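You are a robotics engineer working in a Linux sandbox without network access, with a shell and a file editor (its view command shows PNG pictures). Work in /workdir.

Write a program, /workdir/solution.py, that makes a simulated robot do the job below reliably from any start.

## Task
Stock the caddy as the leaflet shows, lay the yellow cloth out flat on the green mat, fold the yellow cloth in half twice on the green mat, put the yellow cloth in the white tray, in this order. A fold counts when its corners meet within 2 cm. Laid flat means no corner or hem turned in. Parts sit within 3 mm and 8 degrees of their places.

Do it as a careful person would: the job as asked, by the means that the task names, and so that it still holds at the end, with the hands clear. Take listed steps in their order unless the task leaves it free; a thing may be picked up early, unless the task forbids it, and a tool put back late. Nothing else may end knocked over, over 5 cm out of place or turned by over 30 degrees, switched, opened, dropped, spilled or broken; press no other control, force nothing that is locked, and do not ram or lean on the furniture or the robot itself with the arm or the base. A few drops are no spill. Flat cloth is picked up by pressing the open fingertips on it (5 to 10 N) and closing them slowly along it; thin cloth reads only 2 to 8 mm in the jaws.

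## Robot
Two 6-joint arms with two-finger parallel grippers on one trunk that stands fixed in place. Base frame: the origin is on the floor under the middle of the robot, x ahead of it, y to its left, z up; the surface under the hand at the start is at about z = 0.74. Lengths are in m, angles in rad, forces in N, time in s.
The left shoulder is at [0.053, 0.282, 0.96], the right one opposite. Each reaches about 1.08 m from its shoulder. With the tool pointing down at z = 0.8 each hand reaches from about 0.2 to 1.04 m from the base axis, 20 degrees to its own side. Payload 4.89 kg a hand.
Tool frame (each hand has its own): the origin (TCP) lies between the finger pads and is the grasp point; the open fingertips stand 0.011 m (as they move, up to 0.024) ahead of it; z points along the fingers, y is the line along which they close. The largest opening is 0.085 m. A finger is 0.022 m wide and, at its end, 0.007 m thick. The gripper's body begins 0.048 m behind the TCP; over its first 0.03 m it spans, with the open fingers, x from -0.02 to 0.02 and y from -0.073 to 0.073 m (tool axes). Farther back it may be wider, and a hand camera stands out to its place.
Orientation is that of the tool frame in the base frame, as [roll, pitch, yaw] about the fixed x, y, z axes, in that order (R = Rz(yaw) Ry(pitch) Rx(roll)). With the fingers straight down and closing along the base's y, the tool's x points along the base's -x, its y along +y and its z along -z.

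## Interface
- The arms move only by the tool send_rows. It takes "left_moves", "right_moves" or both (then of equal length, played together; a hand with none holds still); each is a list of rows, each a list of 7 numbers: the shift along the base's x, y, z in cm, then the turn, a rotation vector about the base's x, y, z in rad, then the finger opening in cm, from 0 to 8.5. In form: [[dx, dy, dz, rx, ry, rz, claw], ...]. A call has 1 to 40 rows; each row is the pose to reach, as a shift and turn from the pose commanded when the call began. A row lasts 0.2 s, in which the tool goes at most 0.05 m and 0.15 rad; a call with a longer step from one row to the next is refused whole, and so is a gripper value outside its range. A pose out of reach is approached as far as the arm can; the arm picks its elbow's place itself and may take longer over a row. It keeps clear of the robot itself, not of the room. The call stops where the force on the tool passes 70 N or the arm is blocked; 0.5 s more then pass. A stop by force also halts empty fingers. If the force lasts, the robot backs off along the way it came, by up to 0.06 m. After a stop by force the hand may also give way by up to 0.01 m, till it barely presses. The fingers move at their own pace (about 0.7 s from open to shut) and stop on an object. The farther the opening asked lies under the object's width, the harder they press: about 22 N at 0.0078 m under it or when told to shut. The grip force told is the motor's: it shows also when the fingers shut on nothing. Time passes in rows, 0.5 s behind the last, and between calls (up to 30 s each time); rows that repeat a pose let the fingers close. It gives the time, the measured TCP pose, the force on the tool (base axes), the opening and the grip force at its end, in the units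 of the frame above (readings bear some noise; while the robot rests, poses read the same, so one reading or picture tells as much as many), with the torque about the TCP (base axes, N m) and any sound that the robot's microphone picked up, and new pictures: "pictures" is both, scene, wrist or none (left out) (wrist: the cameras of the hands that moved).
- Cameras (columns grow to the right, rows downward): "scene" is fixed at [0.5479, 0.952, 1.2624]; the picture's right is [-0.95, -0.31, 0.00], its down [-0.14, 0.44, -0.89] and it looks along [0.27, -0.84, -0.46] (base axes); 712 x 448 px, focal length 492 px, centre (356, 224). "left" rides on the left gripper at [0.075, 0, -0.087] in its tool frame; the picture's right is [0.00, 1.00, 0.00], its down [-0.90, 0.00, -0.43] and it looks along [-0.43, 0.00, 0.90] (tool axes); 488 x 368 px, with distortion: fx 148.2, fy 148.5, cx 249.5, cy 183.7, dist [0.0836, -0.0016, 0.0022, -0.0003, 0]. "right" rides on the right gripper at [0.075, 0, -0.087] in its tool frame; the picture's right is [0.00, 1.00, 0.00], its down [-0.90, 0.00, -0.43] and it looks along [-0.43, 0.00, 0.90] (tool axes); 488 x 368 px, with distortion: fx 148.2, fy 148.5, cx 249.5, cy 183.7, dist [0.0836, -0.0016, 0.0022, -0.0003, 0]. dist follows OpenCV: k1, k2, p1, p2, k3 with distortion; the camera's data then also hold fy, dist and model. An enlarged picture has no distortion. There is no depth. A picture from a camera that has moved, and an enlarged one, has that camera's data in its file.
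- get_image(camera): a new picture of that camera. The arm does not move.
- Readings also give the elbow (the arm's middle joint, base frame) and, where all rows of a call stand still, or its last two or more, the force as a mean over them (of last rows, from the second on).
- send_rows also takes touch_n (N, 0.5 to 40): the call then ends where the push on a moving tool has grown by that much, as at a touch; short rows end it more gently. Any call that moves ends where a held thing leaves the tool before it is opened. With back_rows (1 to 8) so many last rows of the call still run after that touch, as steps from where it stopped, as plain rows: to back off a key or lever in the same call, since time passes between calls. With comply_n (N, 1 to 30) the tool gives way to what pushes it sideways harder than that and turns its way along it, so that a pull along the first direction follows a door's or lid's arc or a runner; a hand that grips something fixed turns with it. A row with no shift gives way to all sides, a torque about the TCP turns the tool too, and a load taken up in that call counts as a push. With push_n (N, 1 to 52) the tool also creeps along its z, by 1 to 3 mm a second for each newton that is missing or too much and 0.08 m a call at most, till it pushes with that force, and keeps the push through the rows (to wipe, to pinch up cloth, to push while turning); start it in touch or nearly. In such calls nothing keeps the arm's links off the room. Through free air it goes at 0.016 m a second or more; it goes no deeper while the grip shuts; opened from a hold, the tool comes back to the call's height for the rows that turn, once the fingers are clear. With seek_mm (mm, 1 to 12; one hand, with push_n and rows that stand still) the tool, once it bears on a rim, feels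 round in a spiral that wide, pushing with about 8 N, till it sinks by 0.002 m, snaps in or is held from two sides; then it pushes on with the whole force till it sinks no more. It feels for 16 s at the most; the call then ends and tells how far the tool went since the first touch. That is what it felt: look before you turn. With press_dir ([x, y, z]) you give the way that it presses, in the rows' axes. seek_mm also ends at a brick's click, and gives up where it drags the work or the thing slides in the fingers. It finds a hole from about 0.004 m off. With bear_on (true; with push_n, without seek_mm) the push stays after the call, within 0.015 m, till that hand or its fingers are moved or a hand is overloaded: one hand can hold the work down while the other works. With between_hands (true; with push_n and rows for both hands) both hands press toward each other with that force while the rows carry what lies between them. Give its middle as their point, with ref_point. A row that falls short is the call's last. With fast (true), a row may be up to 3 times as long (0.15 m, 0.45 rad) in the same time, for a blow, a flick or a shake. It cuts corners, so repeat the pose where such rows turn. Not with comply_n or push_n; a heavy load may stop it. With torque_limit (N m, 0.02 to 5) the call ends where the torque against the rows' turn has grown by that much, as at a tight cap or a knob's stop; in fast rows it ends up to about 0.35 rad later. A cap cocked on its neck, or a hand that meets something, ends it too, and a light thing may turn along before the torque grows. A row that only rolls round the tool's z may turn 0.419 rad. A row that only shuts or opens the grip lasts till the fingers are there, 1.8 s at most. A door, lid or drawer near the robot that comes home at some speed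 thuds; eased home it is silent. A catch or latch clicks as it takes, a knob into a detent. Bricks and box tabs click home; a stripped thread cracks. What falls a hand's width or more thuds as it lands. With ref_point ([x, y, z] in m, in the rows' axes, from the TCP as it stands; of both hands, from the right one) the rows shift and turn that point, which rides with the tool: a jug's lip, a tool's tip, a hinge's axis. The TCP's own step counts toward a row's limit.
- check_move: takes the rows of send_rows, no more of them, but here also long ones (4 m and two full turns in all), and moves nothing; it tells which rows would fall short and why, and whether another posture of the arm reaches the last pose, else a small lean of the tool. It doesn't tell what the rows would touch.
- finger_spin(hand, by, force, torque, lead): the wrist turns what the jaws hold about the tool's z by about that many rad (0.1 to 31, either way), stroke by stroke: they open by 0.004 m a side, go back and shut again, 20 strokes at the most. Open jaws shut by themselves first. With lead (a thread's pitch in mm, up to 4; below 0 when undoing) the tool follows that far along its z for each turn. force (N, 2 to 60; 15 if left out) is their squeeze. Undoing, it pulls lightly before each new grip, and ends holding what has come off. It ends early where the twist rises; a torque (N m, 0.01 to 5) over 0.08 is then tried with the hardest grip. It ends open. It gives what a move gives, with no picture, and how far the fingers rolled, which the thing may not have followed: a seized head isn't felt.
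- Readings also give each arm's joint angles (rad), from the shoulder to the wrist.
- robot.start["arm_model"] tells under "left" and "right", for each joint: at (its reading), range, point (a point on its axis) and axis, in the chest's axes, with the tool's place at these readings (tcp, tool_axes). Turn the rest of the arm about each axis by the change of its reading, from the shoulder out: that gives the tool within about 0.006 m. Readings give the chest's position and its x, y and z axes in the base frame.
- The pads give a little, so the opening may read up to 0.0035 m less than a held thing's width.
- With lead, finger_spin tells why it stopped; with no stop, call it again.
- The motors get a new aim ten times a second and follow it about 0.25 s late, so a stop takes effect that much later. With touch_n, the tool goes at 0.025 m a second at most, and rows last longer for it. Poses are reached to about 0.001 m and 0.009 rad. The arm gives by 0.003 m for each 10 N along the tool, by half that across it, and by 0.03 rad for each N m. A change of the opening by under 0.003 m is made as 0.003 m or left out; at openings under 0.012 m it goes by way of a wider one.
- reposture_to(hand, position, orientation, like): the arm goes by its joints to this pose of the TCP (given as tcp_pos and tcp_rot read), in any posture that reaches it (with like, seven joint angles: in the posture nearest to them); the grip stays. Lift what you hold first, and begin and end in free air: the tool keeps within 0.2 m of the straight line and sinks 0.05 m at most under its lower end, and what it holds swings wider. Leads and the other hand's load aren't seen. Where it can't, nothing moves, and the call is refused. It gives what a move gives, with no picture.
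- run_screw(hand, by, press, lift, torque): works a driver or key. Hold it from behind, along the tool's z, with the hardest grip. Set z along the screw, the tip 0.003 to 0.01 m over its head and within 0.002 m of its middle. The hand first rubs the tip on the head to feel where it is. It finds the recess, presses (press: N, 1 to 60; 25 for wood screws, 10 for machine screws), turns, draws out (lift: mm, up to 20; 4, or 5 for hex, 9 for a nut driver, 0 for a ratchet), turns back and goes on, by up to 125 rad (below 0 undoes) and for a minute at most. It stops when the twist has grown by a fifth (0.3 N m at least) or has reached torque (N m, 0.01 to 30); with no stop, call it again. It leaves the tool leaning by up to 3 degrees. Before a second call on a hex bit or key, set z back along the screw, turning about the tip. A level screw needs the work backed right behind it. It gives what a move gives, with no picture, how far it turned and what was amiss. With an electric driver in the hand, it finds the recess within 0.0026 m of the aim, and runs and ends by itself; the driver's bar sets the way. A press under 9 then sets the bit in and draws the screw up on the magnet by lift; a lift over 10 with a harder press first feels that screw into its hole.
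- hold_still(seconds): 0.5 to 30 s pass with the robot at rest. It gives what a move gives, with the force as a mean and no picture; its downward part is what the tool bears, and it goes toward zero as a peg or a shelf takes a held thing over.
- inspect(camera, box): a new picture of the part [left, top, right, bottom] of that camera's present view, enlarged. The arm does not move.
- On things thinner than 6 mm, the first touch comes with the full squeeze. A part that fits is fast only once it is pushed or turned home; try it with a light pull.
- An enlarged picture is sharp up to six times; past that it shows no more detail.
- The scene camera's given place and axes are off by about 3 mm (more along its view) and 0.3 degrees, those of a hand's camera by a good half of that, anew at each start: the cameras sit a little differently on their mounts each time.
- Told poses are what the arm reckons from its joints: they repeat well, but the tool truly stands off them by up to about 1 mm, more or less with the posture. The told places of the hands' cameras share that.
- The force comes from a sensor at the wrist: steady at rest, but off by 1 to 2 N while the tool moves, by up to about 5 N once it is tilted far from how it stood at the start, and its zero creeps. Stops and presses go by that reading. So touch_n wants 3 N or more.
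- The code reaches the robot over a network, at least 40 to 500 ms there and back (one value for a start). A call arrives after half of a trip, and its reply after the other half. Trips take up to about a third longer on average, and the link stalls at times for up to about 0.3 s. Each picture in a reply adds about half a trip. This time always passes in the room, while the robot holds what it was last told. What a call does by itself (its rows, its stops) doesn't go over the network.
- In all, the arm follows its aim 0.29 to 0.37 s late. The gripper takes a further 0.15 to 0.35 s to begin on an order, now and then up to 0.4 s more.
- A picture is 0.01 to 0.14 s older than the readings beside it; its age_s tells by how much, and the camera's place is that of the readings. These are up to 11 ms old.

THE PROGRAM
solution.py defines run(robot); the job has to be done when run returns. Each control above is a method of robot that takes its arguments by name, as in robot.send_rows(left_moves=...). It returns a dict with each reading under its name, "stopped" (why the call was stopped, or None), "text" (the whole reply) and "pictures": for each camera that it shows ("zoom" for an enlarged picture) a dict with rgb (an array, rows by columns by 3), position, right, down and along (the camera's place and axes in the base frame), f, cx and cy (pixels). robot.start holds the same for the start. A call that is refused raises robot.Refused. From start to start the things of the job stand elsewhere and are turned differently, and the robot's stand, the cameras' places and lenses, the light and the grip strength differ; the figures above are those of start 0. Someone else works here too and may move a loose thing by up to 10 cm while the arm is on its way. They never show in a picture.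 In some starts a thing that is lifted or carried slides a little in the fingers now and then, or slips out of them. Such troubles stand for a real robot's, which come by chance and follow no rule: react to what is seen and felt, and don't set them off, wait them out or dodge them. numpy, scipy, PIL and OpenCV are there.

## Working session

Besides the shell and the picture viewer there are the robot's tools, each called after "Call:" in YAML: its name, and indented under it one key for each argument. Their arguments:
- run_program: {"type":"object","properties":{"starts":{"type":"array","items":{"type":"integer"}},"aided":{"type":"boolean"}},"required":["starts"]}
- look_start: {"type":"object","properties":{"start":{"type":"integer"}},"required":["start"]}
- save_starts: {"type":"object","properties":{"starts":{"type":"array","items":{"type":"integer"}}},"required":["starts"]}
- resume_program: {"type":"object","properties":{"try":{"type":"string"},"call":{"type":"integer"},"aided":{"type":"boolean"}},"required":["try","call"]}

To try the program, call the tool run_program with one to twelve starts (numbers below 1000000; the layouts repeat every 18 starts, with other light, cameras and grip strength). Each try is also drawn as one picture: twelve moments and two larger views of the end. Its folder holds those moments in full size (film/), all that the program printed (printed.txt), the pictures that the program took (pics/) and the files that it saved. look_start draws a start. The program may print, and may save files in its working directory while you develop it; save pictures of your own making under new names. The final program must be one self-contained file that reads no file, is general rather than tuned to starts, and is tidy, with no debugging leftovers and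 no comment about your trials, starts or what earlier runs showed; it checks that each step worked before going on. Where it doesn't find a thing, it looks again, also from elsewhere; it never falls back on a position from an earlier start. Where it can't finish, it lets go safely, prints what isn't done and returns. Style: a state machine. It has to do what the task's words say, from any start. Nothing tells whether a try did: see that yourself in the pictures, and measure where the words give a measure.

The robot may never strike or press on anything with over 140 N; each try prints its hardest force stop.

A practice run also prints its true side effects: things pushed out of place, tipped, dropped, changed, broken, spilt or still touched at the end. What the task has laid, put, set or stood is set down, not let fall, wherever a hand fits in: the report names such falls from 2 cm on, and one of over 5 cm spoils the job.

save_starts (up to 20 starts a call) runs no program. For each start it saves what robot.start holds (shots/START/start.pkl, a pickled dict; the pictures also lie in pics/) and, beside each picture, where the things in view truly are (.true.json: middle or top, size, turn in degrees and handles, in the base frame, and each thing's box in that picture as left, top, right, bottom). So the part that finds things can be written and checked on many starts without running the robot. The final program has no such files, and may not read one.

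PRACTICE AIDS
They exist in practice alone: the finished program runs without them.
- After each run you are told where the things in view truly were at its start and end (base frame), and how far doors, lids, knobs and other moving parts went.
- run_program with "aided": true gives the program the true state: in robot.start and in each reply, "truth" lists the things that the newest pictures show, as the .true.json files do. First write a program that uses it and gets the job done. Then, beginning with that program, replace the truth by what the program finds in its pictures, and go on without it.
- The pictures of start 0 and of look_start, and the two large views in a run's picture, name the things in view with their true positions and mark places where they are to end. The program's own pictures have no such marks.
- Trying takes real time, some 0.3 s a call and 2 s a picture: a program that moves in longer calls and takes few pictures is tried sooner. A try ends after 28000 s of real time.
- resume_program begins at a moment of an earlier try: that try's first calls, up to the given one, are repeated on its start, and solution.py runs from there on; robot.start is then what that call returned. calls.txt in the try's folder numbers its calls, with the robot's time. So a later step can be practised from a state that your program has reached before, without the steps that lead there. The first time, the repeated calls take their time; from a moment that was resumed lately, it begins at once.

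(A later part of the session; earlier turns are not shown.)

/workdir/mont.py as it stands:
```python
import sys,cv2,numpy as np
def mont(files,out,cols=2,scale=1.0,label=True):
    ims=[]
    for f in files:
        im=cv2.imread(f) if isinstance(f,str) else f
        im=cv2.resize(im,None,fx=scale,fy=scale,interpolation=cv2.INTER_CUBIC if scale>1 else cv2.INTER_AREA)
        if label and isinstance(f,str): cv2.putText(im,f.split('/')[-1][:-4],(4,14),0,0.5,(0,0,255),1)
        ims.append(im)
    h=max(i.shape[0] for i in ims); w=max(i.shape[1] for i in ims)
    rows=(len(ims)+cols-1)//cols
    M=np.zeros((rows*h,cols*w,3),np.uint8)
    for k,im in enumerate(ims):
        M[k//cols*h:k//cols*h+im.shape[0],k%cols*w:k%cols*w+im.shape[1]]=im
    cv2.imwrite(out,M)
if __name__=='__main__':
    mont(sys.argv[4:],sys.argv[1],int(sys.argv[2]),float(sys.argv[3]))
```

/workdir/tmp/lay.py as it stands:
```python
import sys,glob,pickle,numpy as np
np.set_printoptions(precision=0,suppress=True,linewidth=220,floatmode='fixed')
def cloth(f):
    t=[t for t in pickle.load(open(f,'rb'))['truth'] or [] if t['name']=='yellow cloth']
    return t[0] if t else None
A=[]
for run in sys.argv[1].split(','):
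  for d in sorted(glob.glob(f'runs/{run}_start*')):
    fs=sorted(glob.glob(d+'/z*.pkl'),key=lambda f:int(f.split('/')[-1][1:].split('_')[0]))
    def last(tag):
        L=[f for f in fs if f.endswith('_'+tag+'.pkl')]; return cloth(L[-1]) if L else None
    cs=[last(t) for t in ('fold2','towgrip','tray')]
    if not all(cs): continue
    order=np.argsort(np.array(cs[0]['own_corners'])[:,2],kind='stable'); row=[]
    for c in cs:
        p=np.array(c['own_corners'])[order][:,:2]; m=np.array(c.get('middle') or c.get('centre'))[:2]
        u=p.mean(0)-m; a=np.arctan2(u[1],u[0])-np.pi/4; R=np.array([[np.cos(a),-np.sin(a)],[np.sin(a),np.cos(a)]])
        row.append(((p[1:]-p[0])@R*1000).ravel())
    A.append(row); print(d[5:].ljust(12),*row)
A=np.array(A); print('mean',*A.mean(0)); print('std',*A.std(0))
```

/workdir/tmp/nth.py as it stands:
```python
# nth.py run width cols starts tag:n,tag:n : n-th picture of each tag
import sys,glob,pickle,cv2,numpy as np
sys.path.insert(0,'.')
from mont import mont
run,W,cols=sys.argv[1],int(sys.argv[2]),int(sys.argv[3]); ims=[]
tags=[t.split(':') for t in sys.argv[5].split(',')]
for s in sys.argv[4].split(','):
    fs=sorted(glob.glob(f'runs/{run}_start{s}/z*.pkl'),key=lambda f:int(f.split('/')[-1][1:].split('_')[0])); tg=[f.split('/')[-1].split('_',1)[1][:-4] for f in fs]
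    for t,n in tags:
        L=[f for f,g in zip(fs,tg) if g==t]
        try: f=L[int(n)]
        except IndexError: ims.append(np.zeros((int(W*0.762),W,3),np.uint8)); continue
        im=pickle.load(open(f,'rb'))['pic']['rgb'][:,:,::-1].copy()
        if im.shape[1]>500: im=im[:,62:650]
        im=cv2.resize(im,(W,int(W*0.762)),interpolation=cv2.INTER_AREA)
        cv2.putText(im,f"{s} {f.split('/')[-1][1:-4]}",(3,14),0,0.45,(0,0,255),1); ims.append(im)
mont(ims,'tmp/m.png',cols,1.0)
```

Call:
run_program:
  starts: [31,33,34,35,36,37,38,40,41,42,44,46]
  aided: true

```text
start 31: the program ran to its end; ended at 413 s after 239 calls; force stops 0; side effects: none; picture: runs/050_start31/film.png
truly, at the start (base frame, m): air blower middle [0.806, 0.394, 0.802], turned -130.0 degrees; acetone dropper middle [0.722, 0.611, 0.785], turned -41.0 degrees; alcohol dropper middle [0.688, 0.271, 0.785], turned -43.0 degrees; swab tube middle [0.787, 0.563, 0.787], turned -155.0 degrees; inspection loupe middle [0.791, 0.263, 0.763], turned -55.0 degrees; lens tissue pack middle [0.879, 0.571, 0.771], turned 177.0 degrees; finger cot tub middle [0.716, 0.395, 0.765], turned -154.0 degrees; lens brush middle [0.817, 0.481, 0.786], turned -117.0 degrees; yellow cloth middle [0.781, -0.27, 0.76], its own corners [[0.754, -0.182, 0.741], [0.827, -0.222, 0.742], [0.833, -0.233, 0.752], [0.67, -0.313, 0.741]], 24% lying open; green mat top [0.87, 0.03, 0.742], turned -90.0 degrees; white tray top [1.002, -0.316, 0.744], turned -107.0 degrees
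truly, at the end (base frame, m): air blower middle [0.806, 0.394, 0.802], turned -130.0 degrees; acetone dropper middle [0.722, 0.611, 0.785], turned -41.0 degrees; alcohol dropper middle [0.699, 0.75, 0.785], turned -72.0 degrees; swab tube middle [0.787, 0.563, 0.787], turned -155.0 degrees; inspection loupe middle [0.79, 0.751, 0.763], turned 30.0 degrees; lens tissue pack middle [0.879, 0.571, 0.771], turned 177.0 degrees; finger cot tub middle [0.716, 0.395, 0.765], turned -154.0 degrees; lens brush middle [0.817, 0.481, 0.786], turned -117.0 degrees; yellow cloth middle [1.004, -0.306, 0.748], its own corners [[0.976, -0.214, 0.754], [0.972, -0.214, 0.755], [0.969, -0.206, 0.746], [0.971, -0.225, 0.753]], 27% lying open; green mat top [0.87, 0.03, 0.742], turned -90.0 degrees; white tray top [1.002, -0.316, 0.744], turned -107.0 degrees
truly, parts that move: brown mailer right inner wall turns from 90 (shut) to 0 (open) degrees: -0 at the start, -0 to -0 on the way, -0 at the end; brown mailer right back ear turns from 90 (shut) to 0 (open) degrees: 0 at the start, 0 to 0 on the way, 0 at the end; brown mailer right lid wing turns from 90 (shut) to 0 (open) degrees: 0 at the start, 0 to 0 on the way, 0 at the end
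True

start 33: the program ran to its end; ended at 494 s after 250 calls; force stops 0; side effects: none; picture: runs/050_start33/film.png
truly, at the start (base frame, m): air blower middle [0.759, 0.368, 0.802], turned 1.0 degrees; acetone dropper middle [0.714, 0.24, 0.785], turned -163.0 degrees; alcohol dropper middle [0.642, 0.5, 0.785], turned -103.0 degrees; swab tube middle [0.651, 0.339, 0.787], turned 159.0 degrees; inspection loupe middle [0.78, 0.459, 0.763], turned -40.0 degrees; lens tissue pack middle [0.708, 0.457, 0.771], turned -65.0 degrees; finger cot tub middle [0.777, 0.255, 0.765], turned -57.0 degrees; lens brush middle [0.633, 0.414, 0.786], turned -116.0 degrees; yellow cloth middle [0.731, -0.31, 0.759], its own corners [[0.7, -0.223, 0.749], [0.776, -0.261, 0.741], [0.789, -0.271, 0.763], [0.63, -0.357, 0.741]], 27% lying open; green mat top [0.82, -0.02, 0.742], turned -90.0 degrees; white tray top [0.974, -0.36, 0.744], turned -95.0 degrees
truly, at the end (base frame, m): air blower middle [0.759, 0.368, 0.802], turned 1.0 degrees; acetone dropper middle [0.649, 0.701, 0.785], turned -163.0 degrees; alcohol dropper middle [0.642, 0.5, 0.785], turned -103.0 degrees; swab tube middle [0.651, 0.339, 0.787], turned 159.0 degrees; inspection loupe middle [0.78, 0.459, 0.763], turned -40.0 degrees; lens tissue pack middle [0.708, 0.457, 0.771], turned -65.0 degrees; finger cot tub middle [0.74, 0.701, 0.765], turned 15.0 degrees; lens brush middle [0.633, 0.414, 0.786], turned -116.0 degrees; yellow cloth middle [0.988, -0.35, 0.749], its own corners [[0.945, -0.256, 0.745], [0.944, -0.257, 0.746], [0.948, -0.258, 0.748], [0.942, -0.273, 0.755]], 26% lying open; green mat top [0.82, -0.02, 0.742], turned -90.0 degrees; white tray top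 [0.974, -0.36, 0.744], turned -95.0 degrees; cleaning caddy middle [0.89, 0.34, 0.754], turned -90.0 degrees
truly, parts that move: brown mailer right inner wall turns from 90 (shut) to 0 (open) degrees: -0 at the start, -0 to -0 on the way, -0 at the end; brown mailer right wall top turns from 90 (shut) to 0 (open) degrees: -0 at the start, -0 to -0 on the way, -0 at the end; brown mailer right outer wall turns from 90 (shut) to 0 (open) degrees: -0 at the start, -0 to -0 on the way, -0 at the end; brown mailer right back ear turns from 90 (shut) to 0 (open) degrees: 0 at the start, 0 to 0 on the way, 0 at the end
True

start 34: the program ran to its end; ended at 724 s after 450 calls; force stops 0; side effects: none; picture: runs/050_start34/film.png
truly, at the start (base frame, m): air blower middle [0.794, 0.257, 0.802], turned -64.0 degrees; acetone dropper middle [0.699, 0.428, 0.785], turned -167.0 degrees; alcohol dropper middle [0.662, 0.134, 0.785], turned -87.0 degrees; swab tube middle [0.783, 0.162, 0.787], turned 123.0 degrees; inspection loupe middle [0.707, 0.202, 0.763], turned -107.0 degrees; lens tissue pack middle [0.778, 0.399, 0.771], turned -89.0 degrees; finger cot tub middle [0.715, 0.139, 0.765], turned -90.0 degrees; lens brush middle [0.727, 0.345, 0.786], turned -80.0 degrees; yellow cloth middle [0.775, -0.428, 0.759], its own corners [[0.732, -0.338, 0.746], [0.802, -0.37, 0.741], [0.82, -0.393, 0.755], [0.683, -0.495, 0.744]], 27% lying open; green mat top [0.87, -0.07, 0.742], turned -90.0 degrees; white tray top [0.998, -0.416, 0.744], turned -94.0 degrees; cleaning caddy middle [0.94, 0.29, 0.754], turned -90.0 degrees
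truly, at the end (base frame, m): air blower middle [0.794, 0.257, 0.802], turned -64.0 degrees; acetone dropper middle [0.699, 0.428, 0.785], turned -167.0 degrees; alcohol dropper middle [0.79, 0.651, 0.785], turned -100.0 degrees; swab tube middle [0.699, 0.65, 0.787], turned 96.0 degrees; inspection loupe middle [0.7, 0.75, 0.763], turned -151.0 degrees; lens tissue pack middle [0.778, 0.399, 0.771], turned -89.0 degrees; finger cot tub middle [0.88, 0.651, 0.765], turned -5.0 degrees; lens brush middle [0.727, 0.345, 0.786], turned -80.0 degrees; yellow cloth middle [1.02, -0.412, 0.749], its own corners [[0.975, -0.32, 0.745], [0.974, -0.324, 0.747], [0.98, -0.318, 0.749], [0.973, -0.334, 0.752]], 26% lying open; green mat top [0.87, -0.07, 0.742], turned -90.0 degrees; white tray top [0.998, -0.416, 0.744], turned -94.0 degrees
truly, parts that move: brown mailer right inner wall turns from 90 (shut) to 0 (open) degrees: -0 at the start, -0 to -0 on the way, -0 at the end; brown mailer right wall top turns from 90 (shut) to 0 (open) degrees: -0 at the start, -0 to -0 on the way, -0 at the end; brown mailer right front ear turns from 90 (shut) to 0 (open) degrees: -0 at the start, -0 to -0 on the way, -0 at the end; brown mailer right outer wall turns from 90 (shut) to 0 (open) degrees: -0 at the start, -0 to -0 on the way, -0 at the end; brown mailer right back ear turns from 90 (shut) to 0 (open) degrees: 0 at the start, 0 to 0 on the way, 0 at the end
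check_tray: the cloth hangs out of the tray
check_tray: the cloth hangs out of the tray
False

start 35: the program ran to its end; ended at 422 s after 238 calls; force stops 0; side effects: none; picture: runs/050_start35/film.png
truly, at the start (base frame, m): air blower middle [0.676, 0.33, 0.802], turned -2.0 degrees; acetone dropper middle [0.728, 0.593, 0.785], turned 71.0 degrees; alcohol dropper middle [0.741, 0.317, 0.785], turned -140.0 degrees; swab tube middle [0.792, 0.563, 0.787], turned 125.0 degrees; inspection loupe middle [0.762, 0.238, 0.763], turned 16.0 degrees; lens tissue pack middle [0.768, 0.439, 0.771], turned 40.0 degrees; finger cot tub middle [0.659, 0.476, 0.765], turned -86.0 degrees; lens brush middle [0.698, 0.403, 0.786], turned -71.0 degrees; yellow cloth middle [0.727, -0.405, 0.759], its own corners [[0.695, -0.316, 0.745], [0.756, -0.347, 0.741], [0.781, -0.371, 0.757], [0.64, -0.485, 0.741]], 26% lying open; green mat top [0.82, -0.02, 0.742], turned -90.0 degrees; white tray top [0.947, -0.345, 0.744], turned -77.0 degrees; cleaning caddy middle [0.89, 0.34, 0.754], turned -90.0 degrees; leaflet middle [1.113, 0.244, 0.873], turned -81.0 degrees
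truly, at the end (base frame, m): air blower middle [0.676, 0.33, 0.802], turned -2.0 degrees; acetone dropper middle [0.728, 0.593, 0.785], turned 71.0 degrees; alcohol dropper middle [0.741, 0.317, 0.785], turned -140.0 degrees; swab tube middle [0.792, 0.563, 0.787], turned 125.0 degrees; inspection loupe middle [0.646, 0.701, 0.763], turned 87.0 degrees; lens tissue pack middle [0.768, 0.439, 0.771], turned 40.0 degrees; finger cot tub middle [0.659, 0.476, 0.765], turned -86.0 degrees; lens brush middle [0.698, 0.403, 0.786], turned -71.0 degrees; yellow cloth middle [0.952, -0.344, 0.749], its own corners [[0.885, -0.268, 0.745], [0.887, -0.271, 0.747], [0.887, -0.263, 0.748], [0.886, -0.281, 0.751]], 25% lying open; green mat top [0.82, -0.02, 0.742], turned -90.0 degrees; white tray top [0.947, -0.345, 0.744], turned -77.0 degrees; cleaning caddy middle [0.89, 0.34, 0.754], turned -90.0 degrees
truly, parts that move: brown mailer right inner wall turns from 90 (shut) to 0 (open) degrees: -0 at the start, -0 to -0 on the way, -0 at the end; brown mailer right wall top turns from 90 (shut) to 0 (open) degrees: -0 at the start, -0 to -0 on the way, -0 at the end; brown mailer right outer wall turns from 90 (shut) to 0 (open) degrees: -0 at the start, -0 to -0 on the way, -0 at the end; brown mailer right back ear turns from 90 (shut) to 0 (open) degrees: 0 at the start, 0 to 0 on the way, 0 at the end
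first_corner: the cloth hangs bunched
True

start 36: the program ran to its end; ended at 464 s after 237 calls; force stops 0; side effects: none; picture: runs/050_start36/film.png
truly, at the start (base frame, m): air blower middle [0.714, 0.305, 0.802], turned -87.0 degrees; acetone dropper middle [0.736, 0.206, 0.785], turned 82.0 degrees; alcohol dropper middle [0.827, 0.185, 0.785], turned 103.0 degrees; swab tube middle [0.786, 0.275, 0.787], turned 131.0 degrees; inspection loupe middle [0.674, 0.237, 0.763], turned -80.0 degrees; lens tissue pack middle [0.709, 0.521, 0.771], turned 114.0 degrees; finger cot tub middle [0.777, 0.381, 0.765], turned -3.0 degrees; lens brush middle [0.696, 0.436, 0.786], turned -100.0 degrees; yellow cloth middle [0.731, -0.386, 0.759], its own corners [[0.697, -0.3, 0.741], [0.743, -0.351, 0.741], [0.735, -0.356, 0.778], [0.627, -0.472, 0.741]], 29% lying open; green mat top [0.82, -0.02, 0.742], turned -90.0 degrees; white tray top [0.999, -0.338, 0.744], turned -70.0 degrees
truly, at the end (base frame, m): air blower middle [0.714, 0.305, 0.802], turned -87.0 degrees; acetone dropper middle [0.74, 0.701, 0.785], turned 124.0 degrees; alcohol dropper middle [0.828, 0.701, 0.785], turned 132.0 degrees; swab tube middle [0.651, 0.7, 0.787], turned -157.0 degrees; inspection loupe middle [0.65, 0.801, 0.763], turned -137.0 degrees; lens tissue pack middle [0.709, 0.521, 0.771], turned 114.0 degrees; finger cot tub middle [0.777, 0.381, 0.765], turned -3.0 degrees; lens brush middle [0.696, 0.436, 0.786], turned -100.0 degrees; yellow cloth middle [0.891, -0.08, 0.749], its own corners [[0.814, -0.063, 0.747], [0.74, -0.002, 0.76], [0.787, -0.082, 0.743], [0.969, -0.18, 0.752]], 43% lying open; green mat top [0.82, -0.02, 0.742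], turned -90.0 degrees; white tray top [1.182, -0.39, 0.744], turned -86.0 degrees; cleaning caddy middle [0.89, 0.34, 0.754], turned -90.0 degrees
truly, parts that move: brown mailer right inner wall turns from 90 (shut) to 0 (open) degrees: -0 at the start, -0 to -0 on the way, -0 at the end; brown mailer right wall top turns from 90 (shut) to 0 (open) degrees: -0 at the start, -0 to -0 on the way, -0 at the end; brown mailer right outer wall turns from 90 (shut) to 0 (open) degrees: -0 at the start, -0 to -0 on the way, -0 at the end; brown mailer right back ear turns from 90 (shut) to 0 (open) degrees: 0 at the start, 0 to 0 on the way, 0 at the end
put_away: the right hand fell short
first_corner: the cloth hangs bunched
False

start 37: the program ran to its end; ended at 430 s after 226 calls; force stops 0; side effects: none; picture: runs/050_start37/film.png
truly, at the start (base frame, m): air blower middle [0.829, 0.534, 0.802], turned 78.0 degrees; acetone dropper middle [0.76, 0.582, 0.785], turned 126.0 degrees; alcohol dropper middle [0.748, 0.435, 0.785], turned -114.0 degrees; swab tube middle [0.816, 0.217, 0.787], turned 15.0 degrees; inspection loupe middle [0.782, 0.289, 0.763], turned -80.0 degrees; lens tissue pack middle [0.706, 0.213, 0.771], turned -151.0 degrees; finger cot tub middle [0.784, 0.362, 0.765], turned 28.0 degrees; lens brush middle [0.805, 0.416, 0.786], turned -81.0 degrees; yellow cloth middle [0.774, -0.375, 0.757], its own corners [[0.737, -0.29, 0.75], [0.803, -0.334, 0.741], [0.824, -0.336, 0.752], [0.682, -0.425, 0.741]], 24% lying open; green mat top [0.87, -0.02, 0.742], turned -90.0 degrees; white tray top [1.061, -0.327, 0.744], turned -83.0 degrees
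truly, at the end (base frame, m): air blower middle [0.829, 0.534, 0.802], turned 78.0 degrees; acetone dropper middle [0.76, 0.582, 0.785], turned 126.0 degrees; alcohol dropper middle [0.748, 0.435, 0.785], turned -114.0 degrees; swab tube middle [0.721, 0.661, 0.753], turned 29.0 degrees; inspection loupe middle [0.88, 0.7, 0.763], turned -167.0 degrees; lens tissue pack middle [0.79, 0.7, 0.771], turned 180.0 degrees; finger cot tub middle [0.784, 0.362, 0.765], turned 28.0 degrees; lens brush middle [0.805, 0.416, 0.786], turned -81.0 degrees; yellow cloth middle [0.948, -0.085, 0.752], its own corners [[0.934, -0.017, 0.768], [0.77, -0.087, 0.743], [0.93, 0.055, 0.75], [1.04, -0.034, 0.755]], 43% lying open; green mat top [0.87, -0.02, 0.742], turned -90.0 degrees; white tray top [1.061, -0.327, 0.744], turned -83.0 degrees
truly, parts that move: brown mailer right inner wall turns from 90 (shut) to 0 (open) degrees: -0 at the start, -0 to -0 on the way, -0 at the end; brown mailer right wall top turns from 90 (shut) to 0 (open) degrees: -0 at the start, -0 to -0 on the way, -0 at the end; brown mailer right outer wall turns from 90 (shut) to 0 (open) degrees: -0 at the start, -0 to -0 on the way, -0 at the end; brown mailer right back ear turns from 90 (shut) to 0 (open) degrees: 0 at the start, 0 to 0 on the way, 0 at the end
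check_folds: the cloth doesn't lie as it should
first_corner: the cloth hangs bunched
False

start 38: the program ran to its end; ended at 478 s after 283 calls; force stops 0; side effects: none; picture: runs/050_start38/film.png
truly, at the start (base frame, m): air blower middle [0.675, 0.298, 0.802], turned 11.0 degrees; acetone dropper middle [0.912, 0.545, 0.785], turned -122.0 degrees; alcohol dropper middle [0.726, 0.484, 0.785], turned 168.0 degrees; swab tube middle [0.782, 0.422, 0.787], turned -135.0 degrees; inspection loupe middle [0.601, 0.021, 0.763], turned 76.0 degrees; lens tissue pack middle [0.716, 0.566, 0.771], turned 134.0 degrees; finger cot tub middle [0.784, 0.277, 0.765], turned -65.0 degrees; lens brush middle [0.658, 0.426, 0.786], turned -96.0 degrees; yellow cloth middle [0.73, -0.333, 0.757], its own corners [[0.696, -0.244, 0.741], [0.782, -0.28, 0.742], [0.783, -0.289, 0.746], [0.622, -0.39, 0.741]], 26% lying open; green mat top [0.82, -0.02, 0.742], turned -90.0 degrees; white tray top [1.053, -0.322, 0.744], turned -55.0 degrees
truly, at the end (base frame, m): air blower middle [0.675, 0.298, 0.802], turned 11.0 degrees; acetone dropper middle [0.912, 0.545, 0.785], turned -122.0 degrees; alcohol dropper middle [0.726, 0.484, 0.785], turned 168.0 degrees; swab tube middle [0.782, 0.422, 0.787], turned -135.0 degrees; inspection loupe middle [0.741, 0.7, 0.763], turned 6.0 degrees; lens tissue pack middle [0.716, 0.566, 0.771], turned 134.0 degrees; finger cot tub middle [0.649, 0.7, 0.765], turned -37.0 degrees; lens brush middle [0.658, 0.426, 0.786], turned -96.0 degrees; yellow cloth middle [0.775, 0.049, 0.749], its own corners [[0.98, 0.09, 0.77], [0.726, -0.028, 0.751], [0.596, -0.03, 0.741], [0.736, 0.0, 0.743]], 36% lying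 open; green mat top [0.82, -0.02, 0.742], turned -90.0 degrees; white tray top [1.053, -0.322, 0.744], turned -55.0 degrees; cleaning caddy middle [0.89, 0.34, 0.754], turned -90.0 degrees
truly, parts that move: brown mailer right inner wall turns from 90 (shut) to 0 (open) degrees: -0 at the start, -0 to -0 on the way, -0 at the end; brown mailer right wall top turns from 90 (shut) to 0 (open) degrees: -0 at the start, -0 to -0 on the way, -0 at the end; brown mailer right outer wall turns from 90 (shut) to 0 (open) degrees: -0 at the start, -0 to -0 on the way, -0 at the end; brown mailer right back ear turns from 90 (shut) to 0 (open) degrees: 0 at the start, 0 to 0 on the way, 0 at the end
third_corner: the third corner doesn't trail open
second_corner: the second corner doesn't trail open
False

start 40: the program ran to its end; ended at 429 s after 242 calls; force stops 0; side effects: none; picture: runs/050_start40/film.png
truly, at the start (base frame, m): air blower middle [0.719, 0.278, 0.802], turned -97.0 degrees; acetone dropper middle [0.621, 0.379, 0.785], turned -100.0 degrees; alcohol dropper middle [0.65, 0.483, 0.785], turned 34.0 degrees; swab tube middle [0.785, 0.213, 0.787], turned 52.0 degrees; inspection loupe middle [0.705, 0.195, 0.763], turned -122.0 degrees; lens tissue pack middle [0.751, 0.44, 0.771], turned -11.0 degrees; finger cot tub middle [0.765, 0.13, 0.765], turned -42.0 degrees; lens brush middle [0.629, 0.302, 0.786], turned -92.0 degrees; yellow cloth middle [0.708, -0.403, 0.758], its own corners [[0.668, -0.313, 0.741], [0.75, -0.349, 0.743], [0.763, -0.375, 0.75], [0.599, -0.436, 0.741]], 27% lying open; green mat top [0.82, -0.07, 0.742], turned -90.0 degrees; white tray top [1.015, -0.374, 0.744], turned -79.0 degrees
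truly, at the end (base frame, m): air blower middle [0.719, 0.278, 0.802], turned -97.0 degrees; acetone dropper middle [0.621, 0.379, 0.785], turned -100.0 degrees; alcohol dropper middle [0.65, 0.483, 0.785], turned 34.0 degrees; swab tube middle [0.65, 0.65, 0.787], turned 96.0 degrees; inspection loupe middle [0.83, 0.651, 0.763], turned 153.0 degrees; lens tissue pack middle [0.751, 0.44, 0.771], turned -11.0 degrees; finger cot tub middle [0.739, 0.651, 0.765], turned 2.0 degrees; lens brush middle [0.629, 0.302, 0.786], turned -92.0 degrees; yellow cloth middle [0.786, -0.113, 0.747], its own corners [[0.61, -0.029, 0.744], [0.691, -0.18, 0.743], [0.977, -0.208, 0.767], [0.776, -0.013, 0.744]], 50% lying open; green mat top [0.82, -0.07, 0.742], turned -90.0 degrees; white tray top [1.015, -0.374, 0.744], turned -79.0 degrees; cleaning caddy middle [0.89, 0.29, 0.754], turned -90.0 degrees
truly, parts that move: brown mailer right inner wall turns from 90 (shut) to 0 (open) degrees: -0 at the start, -0 to -0 on the way, -0 at the end; brown mailer right wall top turns from 90 (shut) to 0 (open) degrees: -0 at the start, -0 to -0 on the way, -0 at the end; brown mailer right outer wall turns from 90 (shut) to 0 (open) degrees: -0 at the start, -0 to -0 on the way, -0 at the end; brown mailer right back ear turns from 90 (shut) to 0 (open) degrees: 0 at the start, 0 to 0 on the way, 0 at the end
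first_corner: missed the overhanging cloth
lay_out: stopped in row 13 (left hand): the arm was blocked; the commanded pose is now the measured one
False

start 41: the program ran to its end; ended at 404 s after 255 calls; force stops 0; side effects: none; picture: runs/050_start41/film.png
truly, at the start (base frame, m): air blower middle [0.781, 0.209, 0.802], turned -16.0 degrees; acetone dropper middle [0.707, 0.46, 0.785], turned -130.0 degrees; alcohol dropper middle [0.695, 0.191, 0.785], turned 140.0 degrees; swab tube middle [0.823, 0.289, 0.787], turned 0.0 degrees; inspection loupe middle [0.771, 0.308, 0.763], turned -100.0 degrees; lens tissue pack middle [0.785, 0.409, 0.771], turned 47.0 degrees; finger cot tub middle [0.786, 0.14, 0.765], turned -67.0 degrees; lens brush middle [0.689, 0.284, 0.786], turned -109.0 degrees; yellow cloth middle [0.771, -0.395, 0.758], its own corners [[0.725, -0.301, 0.741], [0.796, -0.323, 0.744], [0.807, -0.346, 0.767], [0.696, -0.52, 0.741]], 31% lying open; green mat top [0.87, -0.07, 0.742], turned -90.0 degrees; white tray top [1.092, -0.367, 0.744], turned -68.0 degrees
truly, at the end (base frame, m): air blower middle [0.701, 0.651, 0.802], turned -73.0 degrees; acetone dropper middle [0.707, 0.46, 0.785], turned -130.0 degrees; alcohol dropper middle [0.79, 0.65, 0.785], turned -163.0 degrees; swab tube middle [0.823, 0.289, 0.787], turned 0.0 degrees; inspection loupe middle [0.771, 0.308, 0.763], turned -100.0 degrees; lens tissue pack middle [0.785, 0.409, 0.771], turned 47.0 degrees; finger cot tub middle [0.88, 0.65, 0.765], turned 17.0 degrees; lens brush middle [0.689, 0.284, 0.786], turned -109.0 degrees; yellow cloth middle [1.044, -0.382, 0.749], its own corners [[0.97, -0.305, 0.745], [0.962, -0.316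, 0.745], [0.963, -0.317, 0.749], [1.053, -0.414, 0.761]], 27% lying open; green mat top [0.87, -0.07, 0.742], turned -90.0 degrees; white tray top [1.053, -0.383, 0.744], turned -69.0 degrees
truly, parts that move: brown mailer right inner wall turns from 90 (shut) to 0 (open) degrees: -0 at the start, -0 to -0 on the way, -0 at the end; brown mailer right wall top turns from 90 (shut) to 0 (open) degrees: -0 at the start, -0 to -0 on the way, -0 at the end; brown mailer right front ear turns from 90 (shut) to 0 (open) degrees: -0 at the start, -0 to -0 on the way, -0 at the end; brown mailer right outer wall turns from 90 (shut) to 0 (open) degrees: -0 at the start, -0 to -0 on the way, -0 at the end; brown mailer right back ear turns from 90 (shut) to 0 (open) degrees: 0 at the start, 0 to 0 on the way, 0 at the end
True

start 42: the program ran to its end; ended at 411 s after 217 calls; force stops 0; side effects: none; picture: runs/050_start42/film.png
truly, at the start (base frame, m): air blower middle [0.932, 0.526, 0.802], turned -87.0 degrees; acetone dropper middle [0.836, 0.424, 0.785], turned 69.0 degrees; alcohol dropper middle [0.761, 0.556, 0.785], turned -146.0 degrees; swab tube middle [0.687, 0.313, 0.787], turned -136.0 degrees; inspection loupe middle [0.747, 0.28, 0.763], turned 89.0 degrees; lens tissue pack middle [0.83, 0.284, 0.771], turned -103.0 degrees; finger cot tub middle [0.745, 0.198, 0.765], turned -87.0 degrees; lens brush middle [0.691, 0.266, 0.786], turned -101.0 degrees; yellow cloth middle [0.766, -0.376, 0.757], its own corners [[0.73, -0.285, 0.746], [0.806, -0.333, 0.743], [0.811, -0.349, 0.77], [0.663, -0.429, 0.741]], 30% lying open; green mat top [0.87, -0.02, 0.742], turned -90.0 degrees; white tray top [1.028, -0.371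, 0.744], turned -73.0 degrees
truly, at the end (base frame, m): air blower middle [0.932, 0.526, 0.802], turned -87.0 degrees; acetone dropper middle [0.836, 0.424, 0.785], turned 69.0 degrees; alcohol dropper middle [0.761, 0.556, 0.785], turned -146.0 degrees; swab tube middle [0.687, 0.313, 0.787], turned -136.0 degrees; inspection loupe middle [0.699, 0.8, 0.763], turned 117.0 degrees; lens tissue pack middle [0.791, 0.7, 0.771], turned -118.0 degrees; finger cot tub middle [0.88, 0.701, 0.765], turned -172.0 degrees; lens brush middle [0.7, 0.7, 0.786], turned -158.0 degrees; yellow cloth middle [1.018, -0.388, 0.753], its own corners [[0.952, -0.298, 0.753], [0.958, -0.326, 0.747], [0.939, -0.334, 0.745], [0.957, -0.313, 0.762]], 28% lying open; green mat top [0.87, -0.02, 0.742], turned -90.0 degrees; white tray top [1.028, -0.371, 0.744], turned -73.0 degrees
truly, parts that move: brown mailer right inner wall turns from 90 (shut) to 0 (open) degrees: -0 at the start, -0 to -0 on the way, -0 at the end; brown mailer right wall top turns from 90 (shut) to 0 (open) degrees: -0 at the start, -0 to -0 on the way, -0 at the end; brown mailer right outer wall turns from 90 (shut) to 0 (open) degrees: -0 at the start, -0 to -0 on the way, -0 at the end; brown mailer right back ear turns from 90 (shut) to 0 (open) degrees: 0 at the start, 0 to 0 on the way, 0 at the end
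True

start 44: the program ran to its end; ended at 441 s after 233 calls; force stops 0; side effects: none; picture: runs/050_start44/film.png
truly, at the start (base frame, m): air blower middle [0.771, 0.219, 0.802], turned -117.0 degrees; acetone dropper middle [0.771, 0.43, 0.785], turned -159.0 degrees; alcohol dropper middle [0.758, 0.141, 0.785], turned -93.0 degrees; swab tube middle [0.733, 0.493, 0.787], turned -97.0 degrees; inspection loupe middle [0.654, 0.203, 0.763], turned -70.0 degrees; lens tissue pack middle [0.618, 0.311, 0.771], turned 104.0 degrees; finger cot tub middle [0.683, 0.374, 0.765], turned -55.0 degrees; lens brush middle [0.764, 0.288, 0.786], turned -69.0 degrees; yellow cloth middle [0.733, -0.369, 0.759], its own corners [[0.694, -0.279, 0.741], [0.772, -0.318, 0.742], [0.783, -0.343, 0.754], [0.63, -0.43, 0.741]], 28% lying open; green mat top [0.82, -0.07, 0.742], turned -90.0 degrees; white tray top [0.958, -0.396, 0.744], turned -89.0 degrees; white tray middle [0.958, -0.396, 0.752], turned -89.0 degrees; cleaning caddy middle [0.89, 0.29, 0.754], turned -90.0 degrees
truly, at the end (base frame, m): air blower middle [0.648, 0.649, 0.802], turned 171.0 degrees; acetone dropper middle [0.771, 0.43, 0.785], turned -159.0 degrees; alcohol dropper middle [0.741, 0.651, 0.785], turned -48.0 degrees; swab tube middle [0.733, 0.493, 0.787], turned -97.0 degrees; inspection loupe middle [0.829, 0.65, 0.763], turned -154.0 degrees; lens tissue pack middle [0.618, 0.311, 0.771], turned 104.0 degrees; finger cot tub middle [0.683, 0.374, 0.765], turned -55.0 degrees; lens brush middle [0.764, 0.288, 0.786], turned -69.0 degrees; yellow cloth middle [0.964, -0.395, 0.75], its own corners [[0.904, -0.312, 0.745], [0.906, -0.314, 0.747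], [0.905, -0.313, 0.748], [0.901, -0.331, 0.75]], 25% lying open; green mat top [0.82, -0.07, 0.742], turned -90.0 degrees; white tray top [0.958, -0.396, 0.744], turned -89.0 degrees; cleaning caddy middle [0.89, 0.29, 0.754], turned -90.0 degrees
truly, parts that move: brown mailer right inner wall turns from 90 (shut) to 0 (open) degrees: -0 at the start, -0 to -0 on the way, -0 at the end; brown mailer right wall top turns from 90 (shut) to 0 (open) degrees: -0 at the start, -0 to -0 on the way, -0 at the end; brown mailer right outer wall turns from 90 (shut) to 0 (open) degrees: -0 at the start, -0 to -0 on the way, -0 at the end; brown mailer right back ear turns from 90 (shut) to 0 (open) degrees: 0 at the start, 0 to 0 on the way, 0 at the end
True

start 46: the program ran to its end; ended at 417 s after 230 calls; force stops 0; side effects: none; picture: runs/050_start46/film.png
truly, at the start (base frame, m): air blower middle [0.734, 0.259, 0.802], turned 102.0 degrees; acetone dropper middle [0.725, 0.153, 0.785], turned 93.0 degrees; alcohol dropper middle [0.834, 0.199, 0.785], turned -170.0 degrees; swab tube middle [0.687, 0.407, 0.787], turned 177.0 degrees; inspection loupe middle [0.82, 0.273, 0.763], turned -50.0 degrees; lens tissue pack middle [0.787, 0.384, 0.771], turned 70.0 degrees; finger cot tub middle [0.778, 0.156, 0.765], turned -6.0 degrees; lens brush middle [0.678, 0.325, 0.786], turned -95.0 degrees; yellow cloth middle [0.754, -0.436, 0.761], its own corners [[0.717, -0.351, 0.748], [0.794, -0.381, 0.741], [0.807, -0.393, 0.754], [0.671, -0.487, 0.741]], 24% lying open; green mat top [0.87, -0.07, 0.742], turned -90.0 degrees; white tray top [0.981, -0.402, 0.744], turned -92.0 degrees; white tray middle [0.981, -0.402,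 0.752], turned -92.0 degrees
truly, at the end (base frame, m): air blower middle [0.734, 0.259, 0.802], turned 102.0 degrees; acetone dropper middle [0.698, 0.65, 0.785], turned 79.0 degrees; alcohol dropper middle [0.79, 0.65, 0.785], turned 118.0 degrees; swab tube middle [0.687, 0.407, 0.787], turned 177.0 degrees; inspection loupe middle [0.82, 0.273, 0.763], turned -50.0 degrees; lens tissue pack middle [0.787, 0.384, 0.771], turned 70.0 degrees; finger cot tub middle [0.88, 0.65, 0.765], turned 77.0 degrees; lens brush middle [0.678, 0.325, 0.786], turned -95.0 degrees; yellow cloth middle [0.986, -0.394, 0.749], its own corners [[0.933, -0.31, 0.746], [0.93, -0.312, 0.745], [0.929, -0.316, 0.752], [0.931, -0.312, 0.752]], 25% lying open; green mat top [0.87, -0.07, 0.742], turned -90.0 degrees; white tray top [0.978, -0.405, 0.744], turned -93.0 degrees
truly, parts that move: brown mailer right inner wall turns from 90 (shut) to 0 (open) degrees: -0 at the start, -0 to -0 on the way, -0 at the end; brown mailer right wall top turns from 90 (shut) to 0 (open) degrees: -0 at the start, -0 to -0 on the way, -0 at the end; brown mailer right front ear turns from 90 (shut) to 0 (open) degrees: -0 at the start, -0 to -0 on the way, -0 at the end; brown mailer right outer wall turns from 90 (shut) to 0 (open) degrees: -0 at the start, -0 to -0 on the way, -0 at the end; brown mailer right back ear turns from 90 (shut) to 0 (open) degrees: 0 at the start, 0 to 0 on the way, 0 at the end
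True
```

```bash
cd /workdir; for s in 31 33 34 35 36 37 38 40 41 42 44 46; do echo "== $s"; grep -h "SHALLOW\|FAIL\|RES flat\|RES wiped\|RES fold1\|RES fold2\|RES grip\|RES tray\|TOWGRIP\|INTRAY" runs/050_start$s/log.txt | sed 's/\[\[.*//' | cut -c1-90 | tr '\n' '|'; echo; done; python3 tmp/lay.py 050
```

```text
== 31
RES flat [288, 288, 295, 296, 406, 419] |RES wiped [287, 287, 295, 296, 405, 419] |RES fold1 [5, 19, 279, 283, 293, 296] |RES fold2 [6, 8, 12, 12, 15, 15] |SHALLOW|TOWGRIP 0.0036 0.24|RES grip [6, 9, 11, 12, 14, 16] |RES tray [4, 11, 12, 12, 13, 20] |INTRAY -0.0138 0.0224 (0.15219570696353912, 0.15874327719211578)|
== 33
RES flat [293, 297, 298, 299, 419, 420] |RES fold1 [6, 10, 287, 292, 295, 301] |RES fold2 [5, 6, 8, 10, 14, 14] |SHALLOW|TOWGRIP 0.0031 0.18|RES grip [4, 5, 8, 12, 15, 16] |RES tray [2, 5, 5, 18, 18, 20] |INTRAY 0.0057 0.0215 (0.15079079568386078, 0.15859650075435638)|
== 34
RES flat [291, 294, 295, 297, 413, 420] |RES wiped [294, 294, 296, 297, 418, 418] |RES fold1 [5, 6, 292, 296, 297, 301] |RES fold2 [6, 7, 7, 8, 13, 13] |SHALLOW|TOWGRIP 0.0036 0.3|RES grip [5, 6, 8, 9, 13, 14] |RES tray [4, 7, 8, 14, 18, 18] |INTRAY 0.013 0.0223 (0.15282724797725677, 0.16201110184192657)|FAIL check_tray the cloth hangs out of the tray|RES flat [297, 298, 298, 298, 419, 423] |RES fold1 [4, 5, 291, 295, 296, 300] |RES fold2 [5, 5, 8, 10, 15, 15] |SHALLOW|TOWGRIP 0.0036 0.3|RES grip [5, 10, 10, 14, 14, 21] |RES tray [5, 7, 9, 11, 16, 18] |INTRAY 0.0236 0.0223 (0.15373174846172333, 0.1668090969324112)|FAIL check_tray the cloth hangs out of the tray|
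== 35
FAIL first_corner the cloth hangs bunched|RES flat [295, 295, 296, 296, 417, 419] |RES fold1 [5, 5, 289, 293, 293, 296] |RES fold2 [3, 8, 10, 10, 13, 16] |SHALLOW|TOWGRIP 0.0035 0.12|RES grip [4, 6, 9, 9, 12, 16] |RES tray [4, 6, 8, 11, 14, 18] |INTRAY -0.0055 0.0214 (0.15592241287231445, 0.1545066237449646)|
== 36
RES flat [294, 295, 296, 297, 417, 419] |RES fold1 [3, 8, 293, 294, 296, 297] |RES fold2 [3, 8, 10, 10, 12, 14] |TOWGRIP 0.0065 0.36|RES grip [2, 3, 3, 17, 18, 20] |FAIL put_away the right hand fell short|FAIL first_corner the cloth hangs bunched|
== 37
RES flat [297, 297, 298, 298, 420, 422] |RES fold1 [3, 4, 294, 296, 297, 299] |RES fold2 [5, 6, 7, 15, 17, 21] |FAIL check_folds the cloth doesn't lie as it should|FAIL first_corner the cloth hangs bunched|
== 38
FAIL third_corner the third corner doesn't trail open|FAIL second_corner the second corner doesn't trail open|
== 40
FAIL first_corner missed the overhanging cloth|FAIL lay_out stopped in row 13 (left hand): the arm was blocked; the commanded pose is now|
== 41
RES flat [292, 294, 296, 298, 414, 421] |RES wiped [288, 294, 296, 298, 413, 418] |RES fold1 [21, 24, 276, 290, 296, 310] |RES fold2 [7, 14, 19, 127, 128, 133] |SHALLOW|TOWGRIP 0.0036 0.68|RES grip [8, 16, 22, 127, 127, 129] |RES tray [4, 14, 14, 133, 135, 138] |INTRAY -0.0105 0.0236 (0.15958833694458008, 0.16444727778434753)|
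== 42
RES flat [293, 294, 295, 295, 415, 417] |RES fold1 [6, 13, 278, 279, 289, 291] |RES fold2 [4, 9, 12, 12, 13, 16] |TOWGRIP 0.0036 0.48|RES grip [4, 10, 11, 12, 14, 18] |RES tray [18, 20, 21, 29, 32, 39] |INTRAY -0.0158 0.0242 (0.1639222651720047, 0.17261312901973724)|
== 44
RES flat [293, 294, 295, 297, 414, 420] |RES fold1 [5, 10, 290, 294, 297, 301] |RES fold2 [4, 8, 9, 11, 12, 13] |TOWGRIP 0.0036 0.16|RES grip [4, 5, 6, 13, 17, 17] |RES tray [2, 3, 3, 18, 19, 20] |INTRAY -0.0094 0.0211 (0.15397758781909943, 0.15721316635608673)|
== 46
RES flat [294, 297, 298, 298, 419, 420] |RES fold1 [2, 3, 290, 291, 291, 292] |RES fold2 [2, 2, 9, 9, 9, 10] |TOWGRIP 0.0052 0.24|RES grip [3, 3, 6, 7, 9, 9] |RES tray [4, 4, 7, 7, 8, 9] |INTRAY -0.0158 0.0208 (0.15092934668064117, 0.15421856939792633)|
050_start31  [-7. -5. -7.  0.  0.  2.] [ -7.  -5. -11.  -2.   0.  -2.] [ -6.  -6. -16. -10.  -4. -10.]
050_start33  [-4.  2.  3.  5. -9.  4.] [ -4.   1.   3.   4. -11.   4.] [ -1.   1.  -1.  -3. -17.  -3.]
050_start34  [10.  2. -5.  1. -3.  1.] [10.  0. -4. -1. -7.  1.] [  3.  -4.  -4.  -0. -14.  -2.]
050_start35  [-2. -2. 11.  7.  2.  6.] [-3. -3.  9. -0. -6. -2.] [ -3.  -2.   5.  -2. -13.  -2.]
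050_start41  [  -7.   12.   -5.   18. -110.  -63.] [  -8.   13.   -9.   19. -109.  -61.] [ -10.    9.  -11.    8. -119.  -68.]
050_start42  [-2. -1.  8.  8. -6.  4.] [-2. -2. 10. -1. -5. -4.] [  9. -19.  36. -12.  21. -17.]
050_start44  [ -3.  -1.   2.   7. -10.   7.] [ -3.  -1.   0.   4. -16.   2.] [ -2.  -2.  -1.  -1. -19.   1.]
050_start46  [ 1. -2. -1.  5. -3.  4.] [ 2. -2. -0. -1. -3. -1.] [ 3. -3.  0. -1. -4.  0.]
mean [ -2.   1.   1.   6. -17.  -4.] [ -2.   0.  -0.   3. -20.  -8.] [ -1.  -3.   1.  -3. -21. -13.]
std [ 5.  5.  6.  5. 35. 22.] [ 5.  5.  7.  7. 34. 20.] [ 5.  7. 15.  6. 39. 22.]
```

```bash
cd /workdir && grep -h "SHEET\|OVER" runs/050_start{41,31,42,37}/log.txt | cut -c1-150; grep -h "TRAY \|FAIL\|TOWGRIP" runs/050_start36/log.txt | cut -c1-250; python3 tmp/fa.py 050 31,33,34,35,36,37,41,42,44,46; python3 tmp/nth.py 050 330 4 41,42,31,37 flat:0,fold1:0,fold2:0,tray:0
```

```text
SHEET Sheet([ 0.86  -0.058] L[294. 296. 297. 294.] a[89, 87, 97, 87] g[1.1 2.2 6.6 1. ] r0.7)
SHEET Sheet([ 0.837 -0.039] L[295. 295. 293. 294.] a[89, 91, 94, 89] g[1.2 3.3 6.2 0.4] r0.7)
SHEET Sheet([ 0.775 -0.048] L[147. 309. 148. 296.] a[107, 139, 89, 91] g[ 4.3 15.4  3.8  3.1] r0.9)
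OVER [0.0206 0.0163]
SHEET Sheet([ 0.851 -0.047] L[157. 153. 151. 143.] a[79, 102, 96, 95] g[0.7 6.2 4.2 2.1] r0.5)
SHEET Sheet([0.864 0.028] L[296. 297. 295. 294.] a[106, 93, 91, 89] g[6.6 2.9 2.3 0.5] r0.6)
SHEET Sheet([0.864 0.029] L[295. 296. 294. 294.] a[102, 93, 92, 87] g[7.5 2.6 2.2 0.8] r0.6)
SHEET Sheet([0.768 0.05 ] L[148. 294. 145. 292.] a[84, 93, 103, 94] g[0.4 2.8 5.7 3.3] r0.6)
OVER [0.0209 0.0188]
SHEET Sheet([0.842 0.052] L[152. 149. 151. 147.] a[91, 88, 88, 90] g[3.9 1.3 1.4 1.1] r0.6)
SHEET Sheet([ 0.865 -0.023] L[296. 298. 295. 293.] a[95, 103, 91, 92] g[2.  3.1 2.5 1. ] r0.6)
SHEET Sheet([ 0.771 -0.004] L[148. 289. 148. 288.] a[85, 95, 100, 95] g[0.4 3.8 5.8 2.8] r1.3)
OVER [0.017  0.0151]
SHEET Sheet([ 0.848 -0.005] L[154. 150. 150. 147.] a[124, 87, 88, 89] g[8.6 0.5 1.5 1.1] r0.5)
SHEET Sheet([ 0.871 -0.013] L[299. 299. 298. 299.] a[95, 90, 91, 90] g[2.9 2.1 1.5 0.5] r0.5)
SHEET Sheet([0.782 0.003] L[149. 299. 150. 299.] a[81, 92, 91, 88] g[2.1 4.1 3.1 3.1] r0.5)
OVER [0.0145 0.013 ]
SHEET Sheet([0.866 0.008] L[155. 162. 152. 140.] a[92, 93, 89, 93] g[3.7 5.8 2.1 1.9] r1.2)
TRAY 0.9496 [ 1.0004 -0.3366] 0.3346 {'name': 'white tray', 'top': [0.999, -0.338, 0.744], 'size': [0.21, 0.21], 'yaw': -70.0}
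TRAY 0.9292 [ 1.0014 -0.3375] 0.3546 {'name': 'white tray', 'top': [0.999, -0.338, 0.744], 'size': [0.21, 0.21], 'yaw': -70.0}
TOWGRIP 0.0065 0.36
FAIL put_away the right hand fell short
FAIL first_corner the cloth hangs bunched
31 len296 tofar150 drift0.6 len287 tofar139 drift1.3 | top-bottom near [-4.  2.  1.] far [-14.  -9.   9.] ['0.0024', '0.0024'] SPAN F 0.2723
33 len297 tofar149 drift0.9 len298 tofar149 drift0.8 | top-bottom near [-9.  3.  4.] far [-6.  1.  1.] ['0.0024', '0.0024'] SPAN F 0.278
34 len296 tofar147 drift0.4 len294 tofar146 drift0.5 | top-bottom near [-4.  5.  1.] far [-5.  2.  1.] ['0.0023', '0.0023'] SPAN F 0.2801
34 len298 tofar148 drift0.5 len297 tofar146 drift0.8 | top-bottom near [-4.  2.  0.] far [-5. -1.  2.] ['0.0023', '0.0023'] SPAN F 0.2805
35 len296 tofar146 drift0.2 len295 tofar146 drift0.0 | top-bottom near [-4.  3.  2.] far [-4. -2.  2.] ['0.0019', '0.0024'] SPAN F 0.2726
36 len296 tofar150 drift-0.4 len297 tofar148 drift-0.3 | top-bottom near [-3.  0.  7.] far [-1.  2.  2.] ['0.0025', '0.0025'] SPAN F 0.2738
37 len297 tofar145 drift-0.4 len298 tofar143 drift0.7 | top-bottom near [-2.  2.  1.] far [-3.  0.  2.] ['0.0023', '0.0023'] SPAN F 0.2817
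41 len294 tofar148 drift1.1 len296 tofar151 drift-0.5 | top-bottom near [-20.  14.  -2.] far [-14.  16.   0.] ['0.0025', '0.0025'] SPAN F 0.2761
42 len295 tofar148 drift-0.1 len295 tofar147 drift0.0 | top-bottom near [-11.   5.  -4.] far [-2. -2.  5.] ['0.0024', '0.0024'] SPAN F 0.2785
44 len294 tofar146 drift0.5 len295 tofar145 drift0.5 | top-bottom near [-7.  7.  1.] far [-4. -1.  2.] ['0.0023', '0.0023'] SPAN F 0.2781
46 len298 tofar147 drift0.1 len298 tofar148 drift0.5 | top-bottom near [-1. -1.  1.] far [-1. -2.  2.] ['0.0024', '0.0024'] SPAN F 0.2804
```

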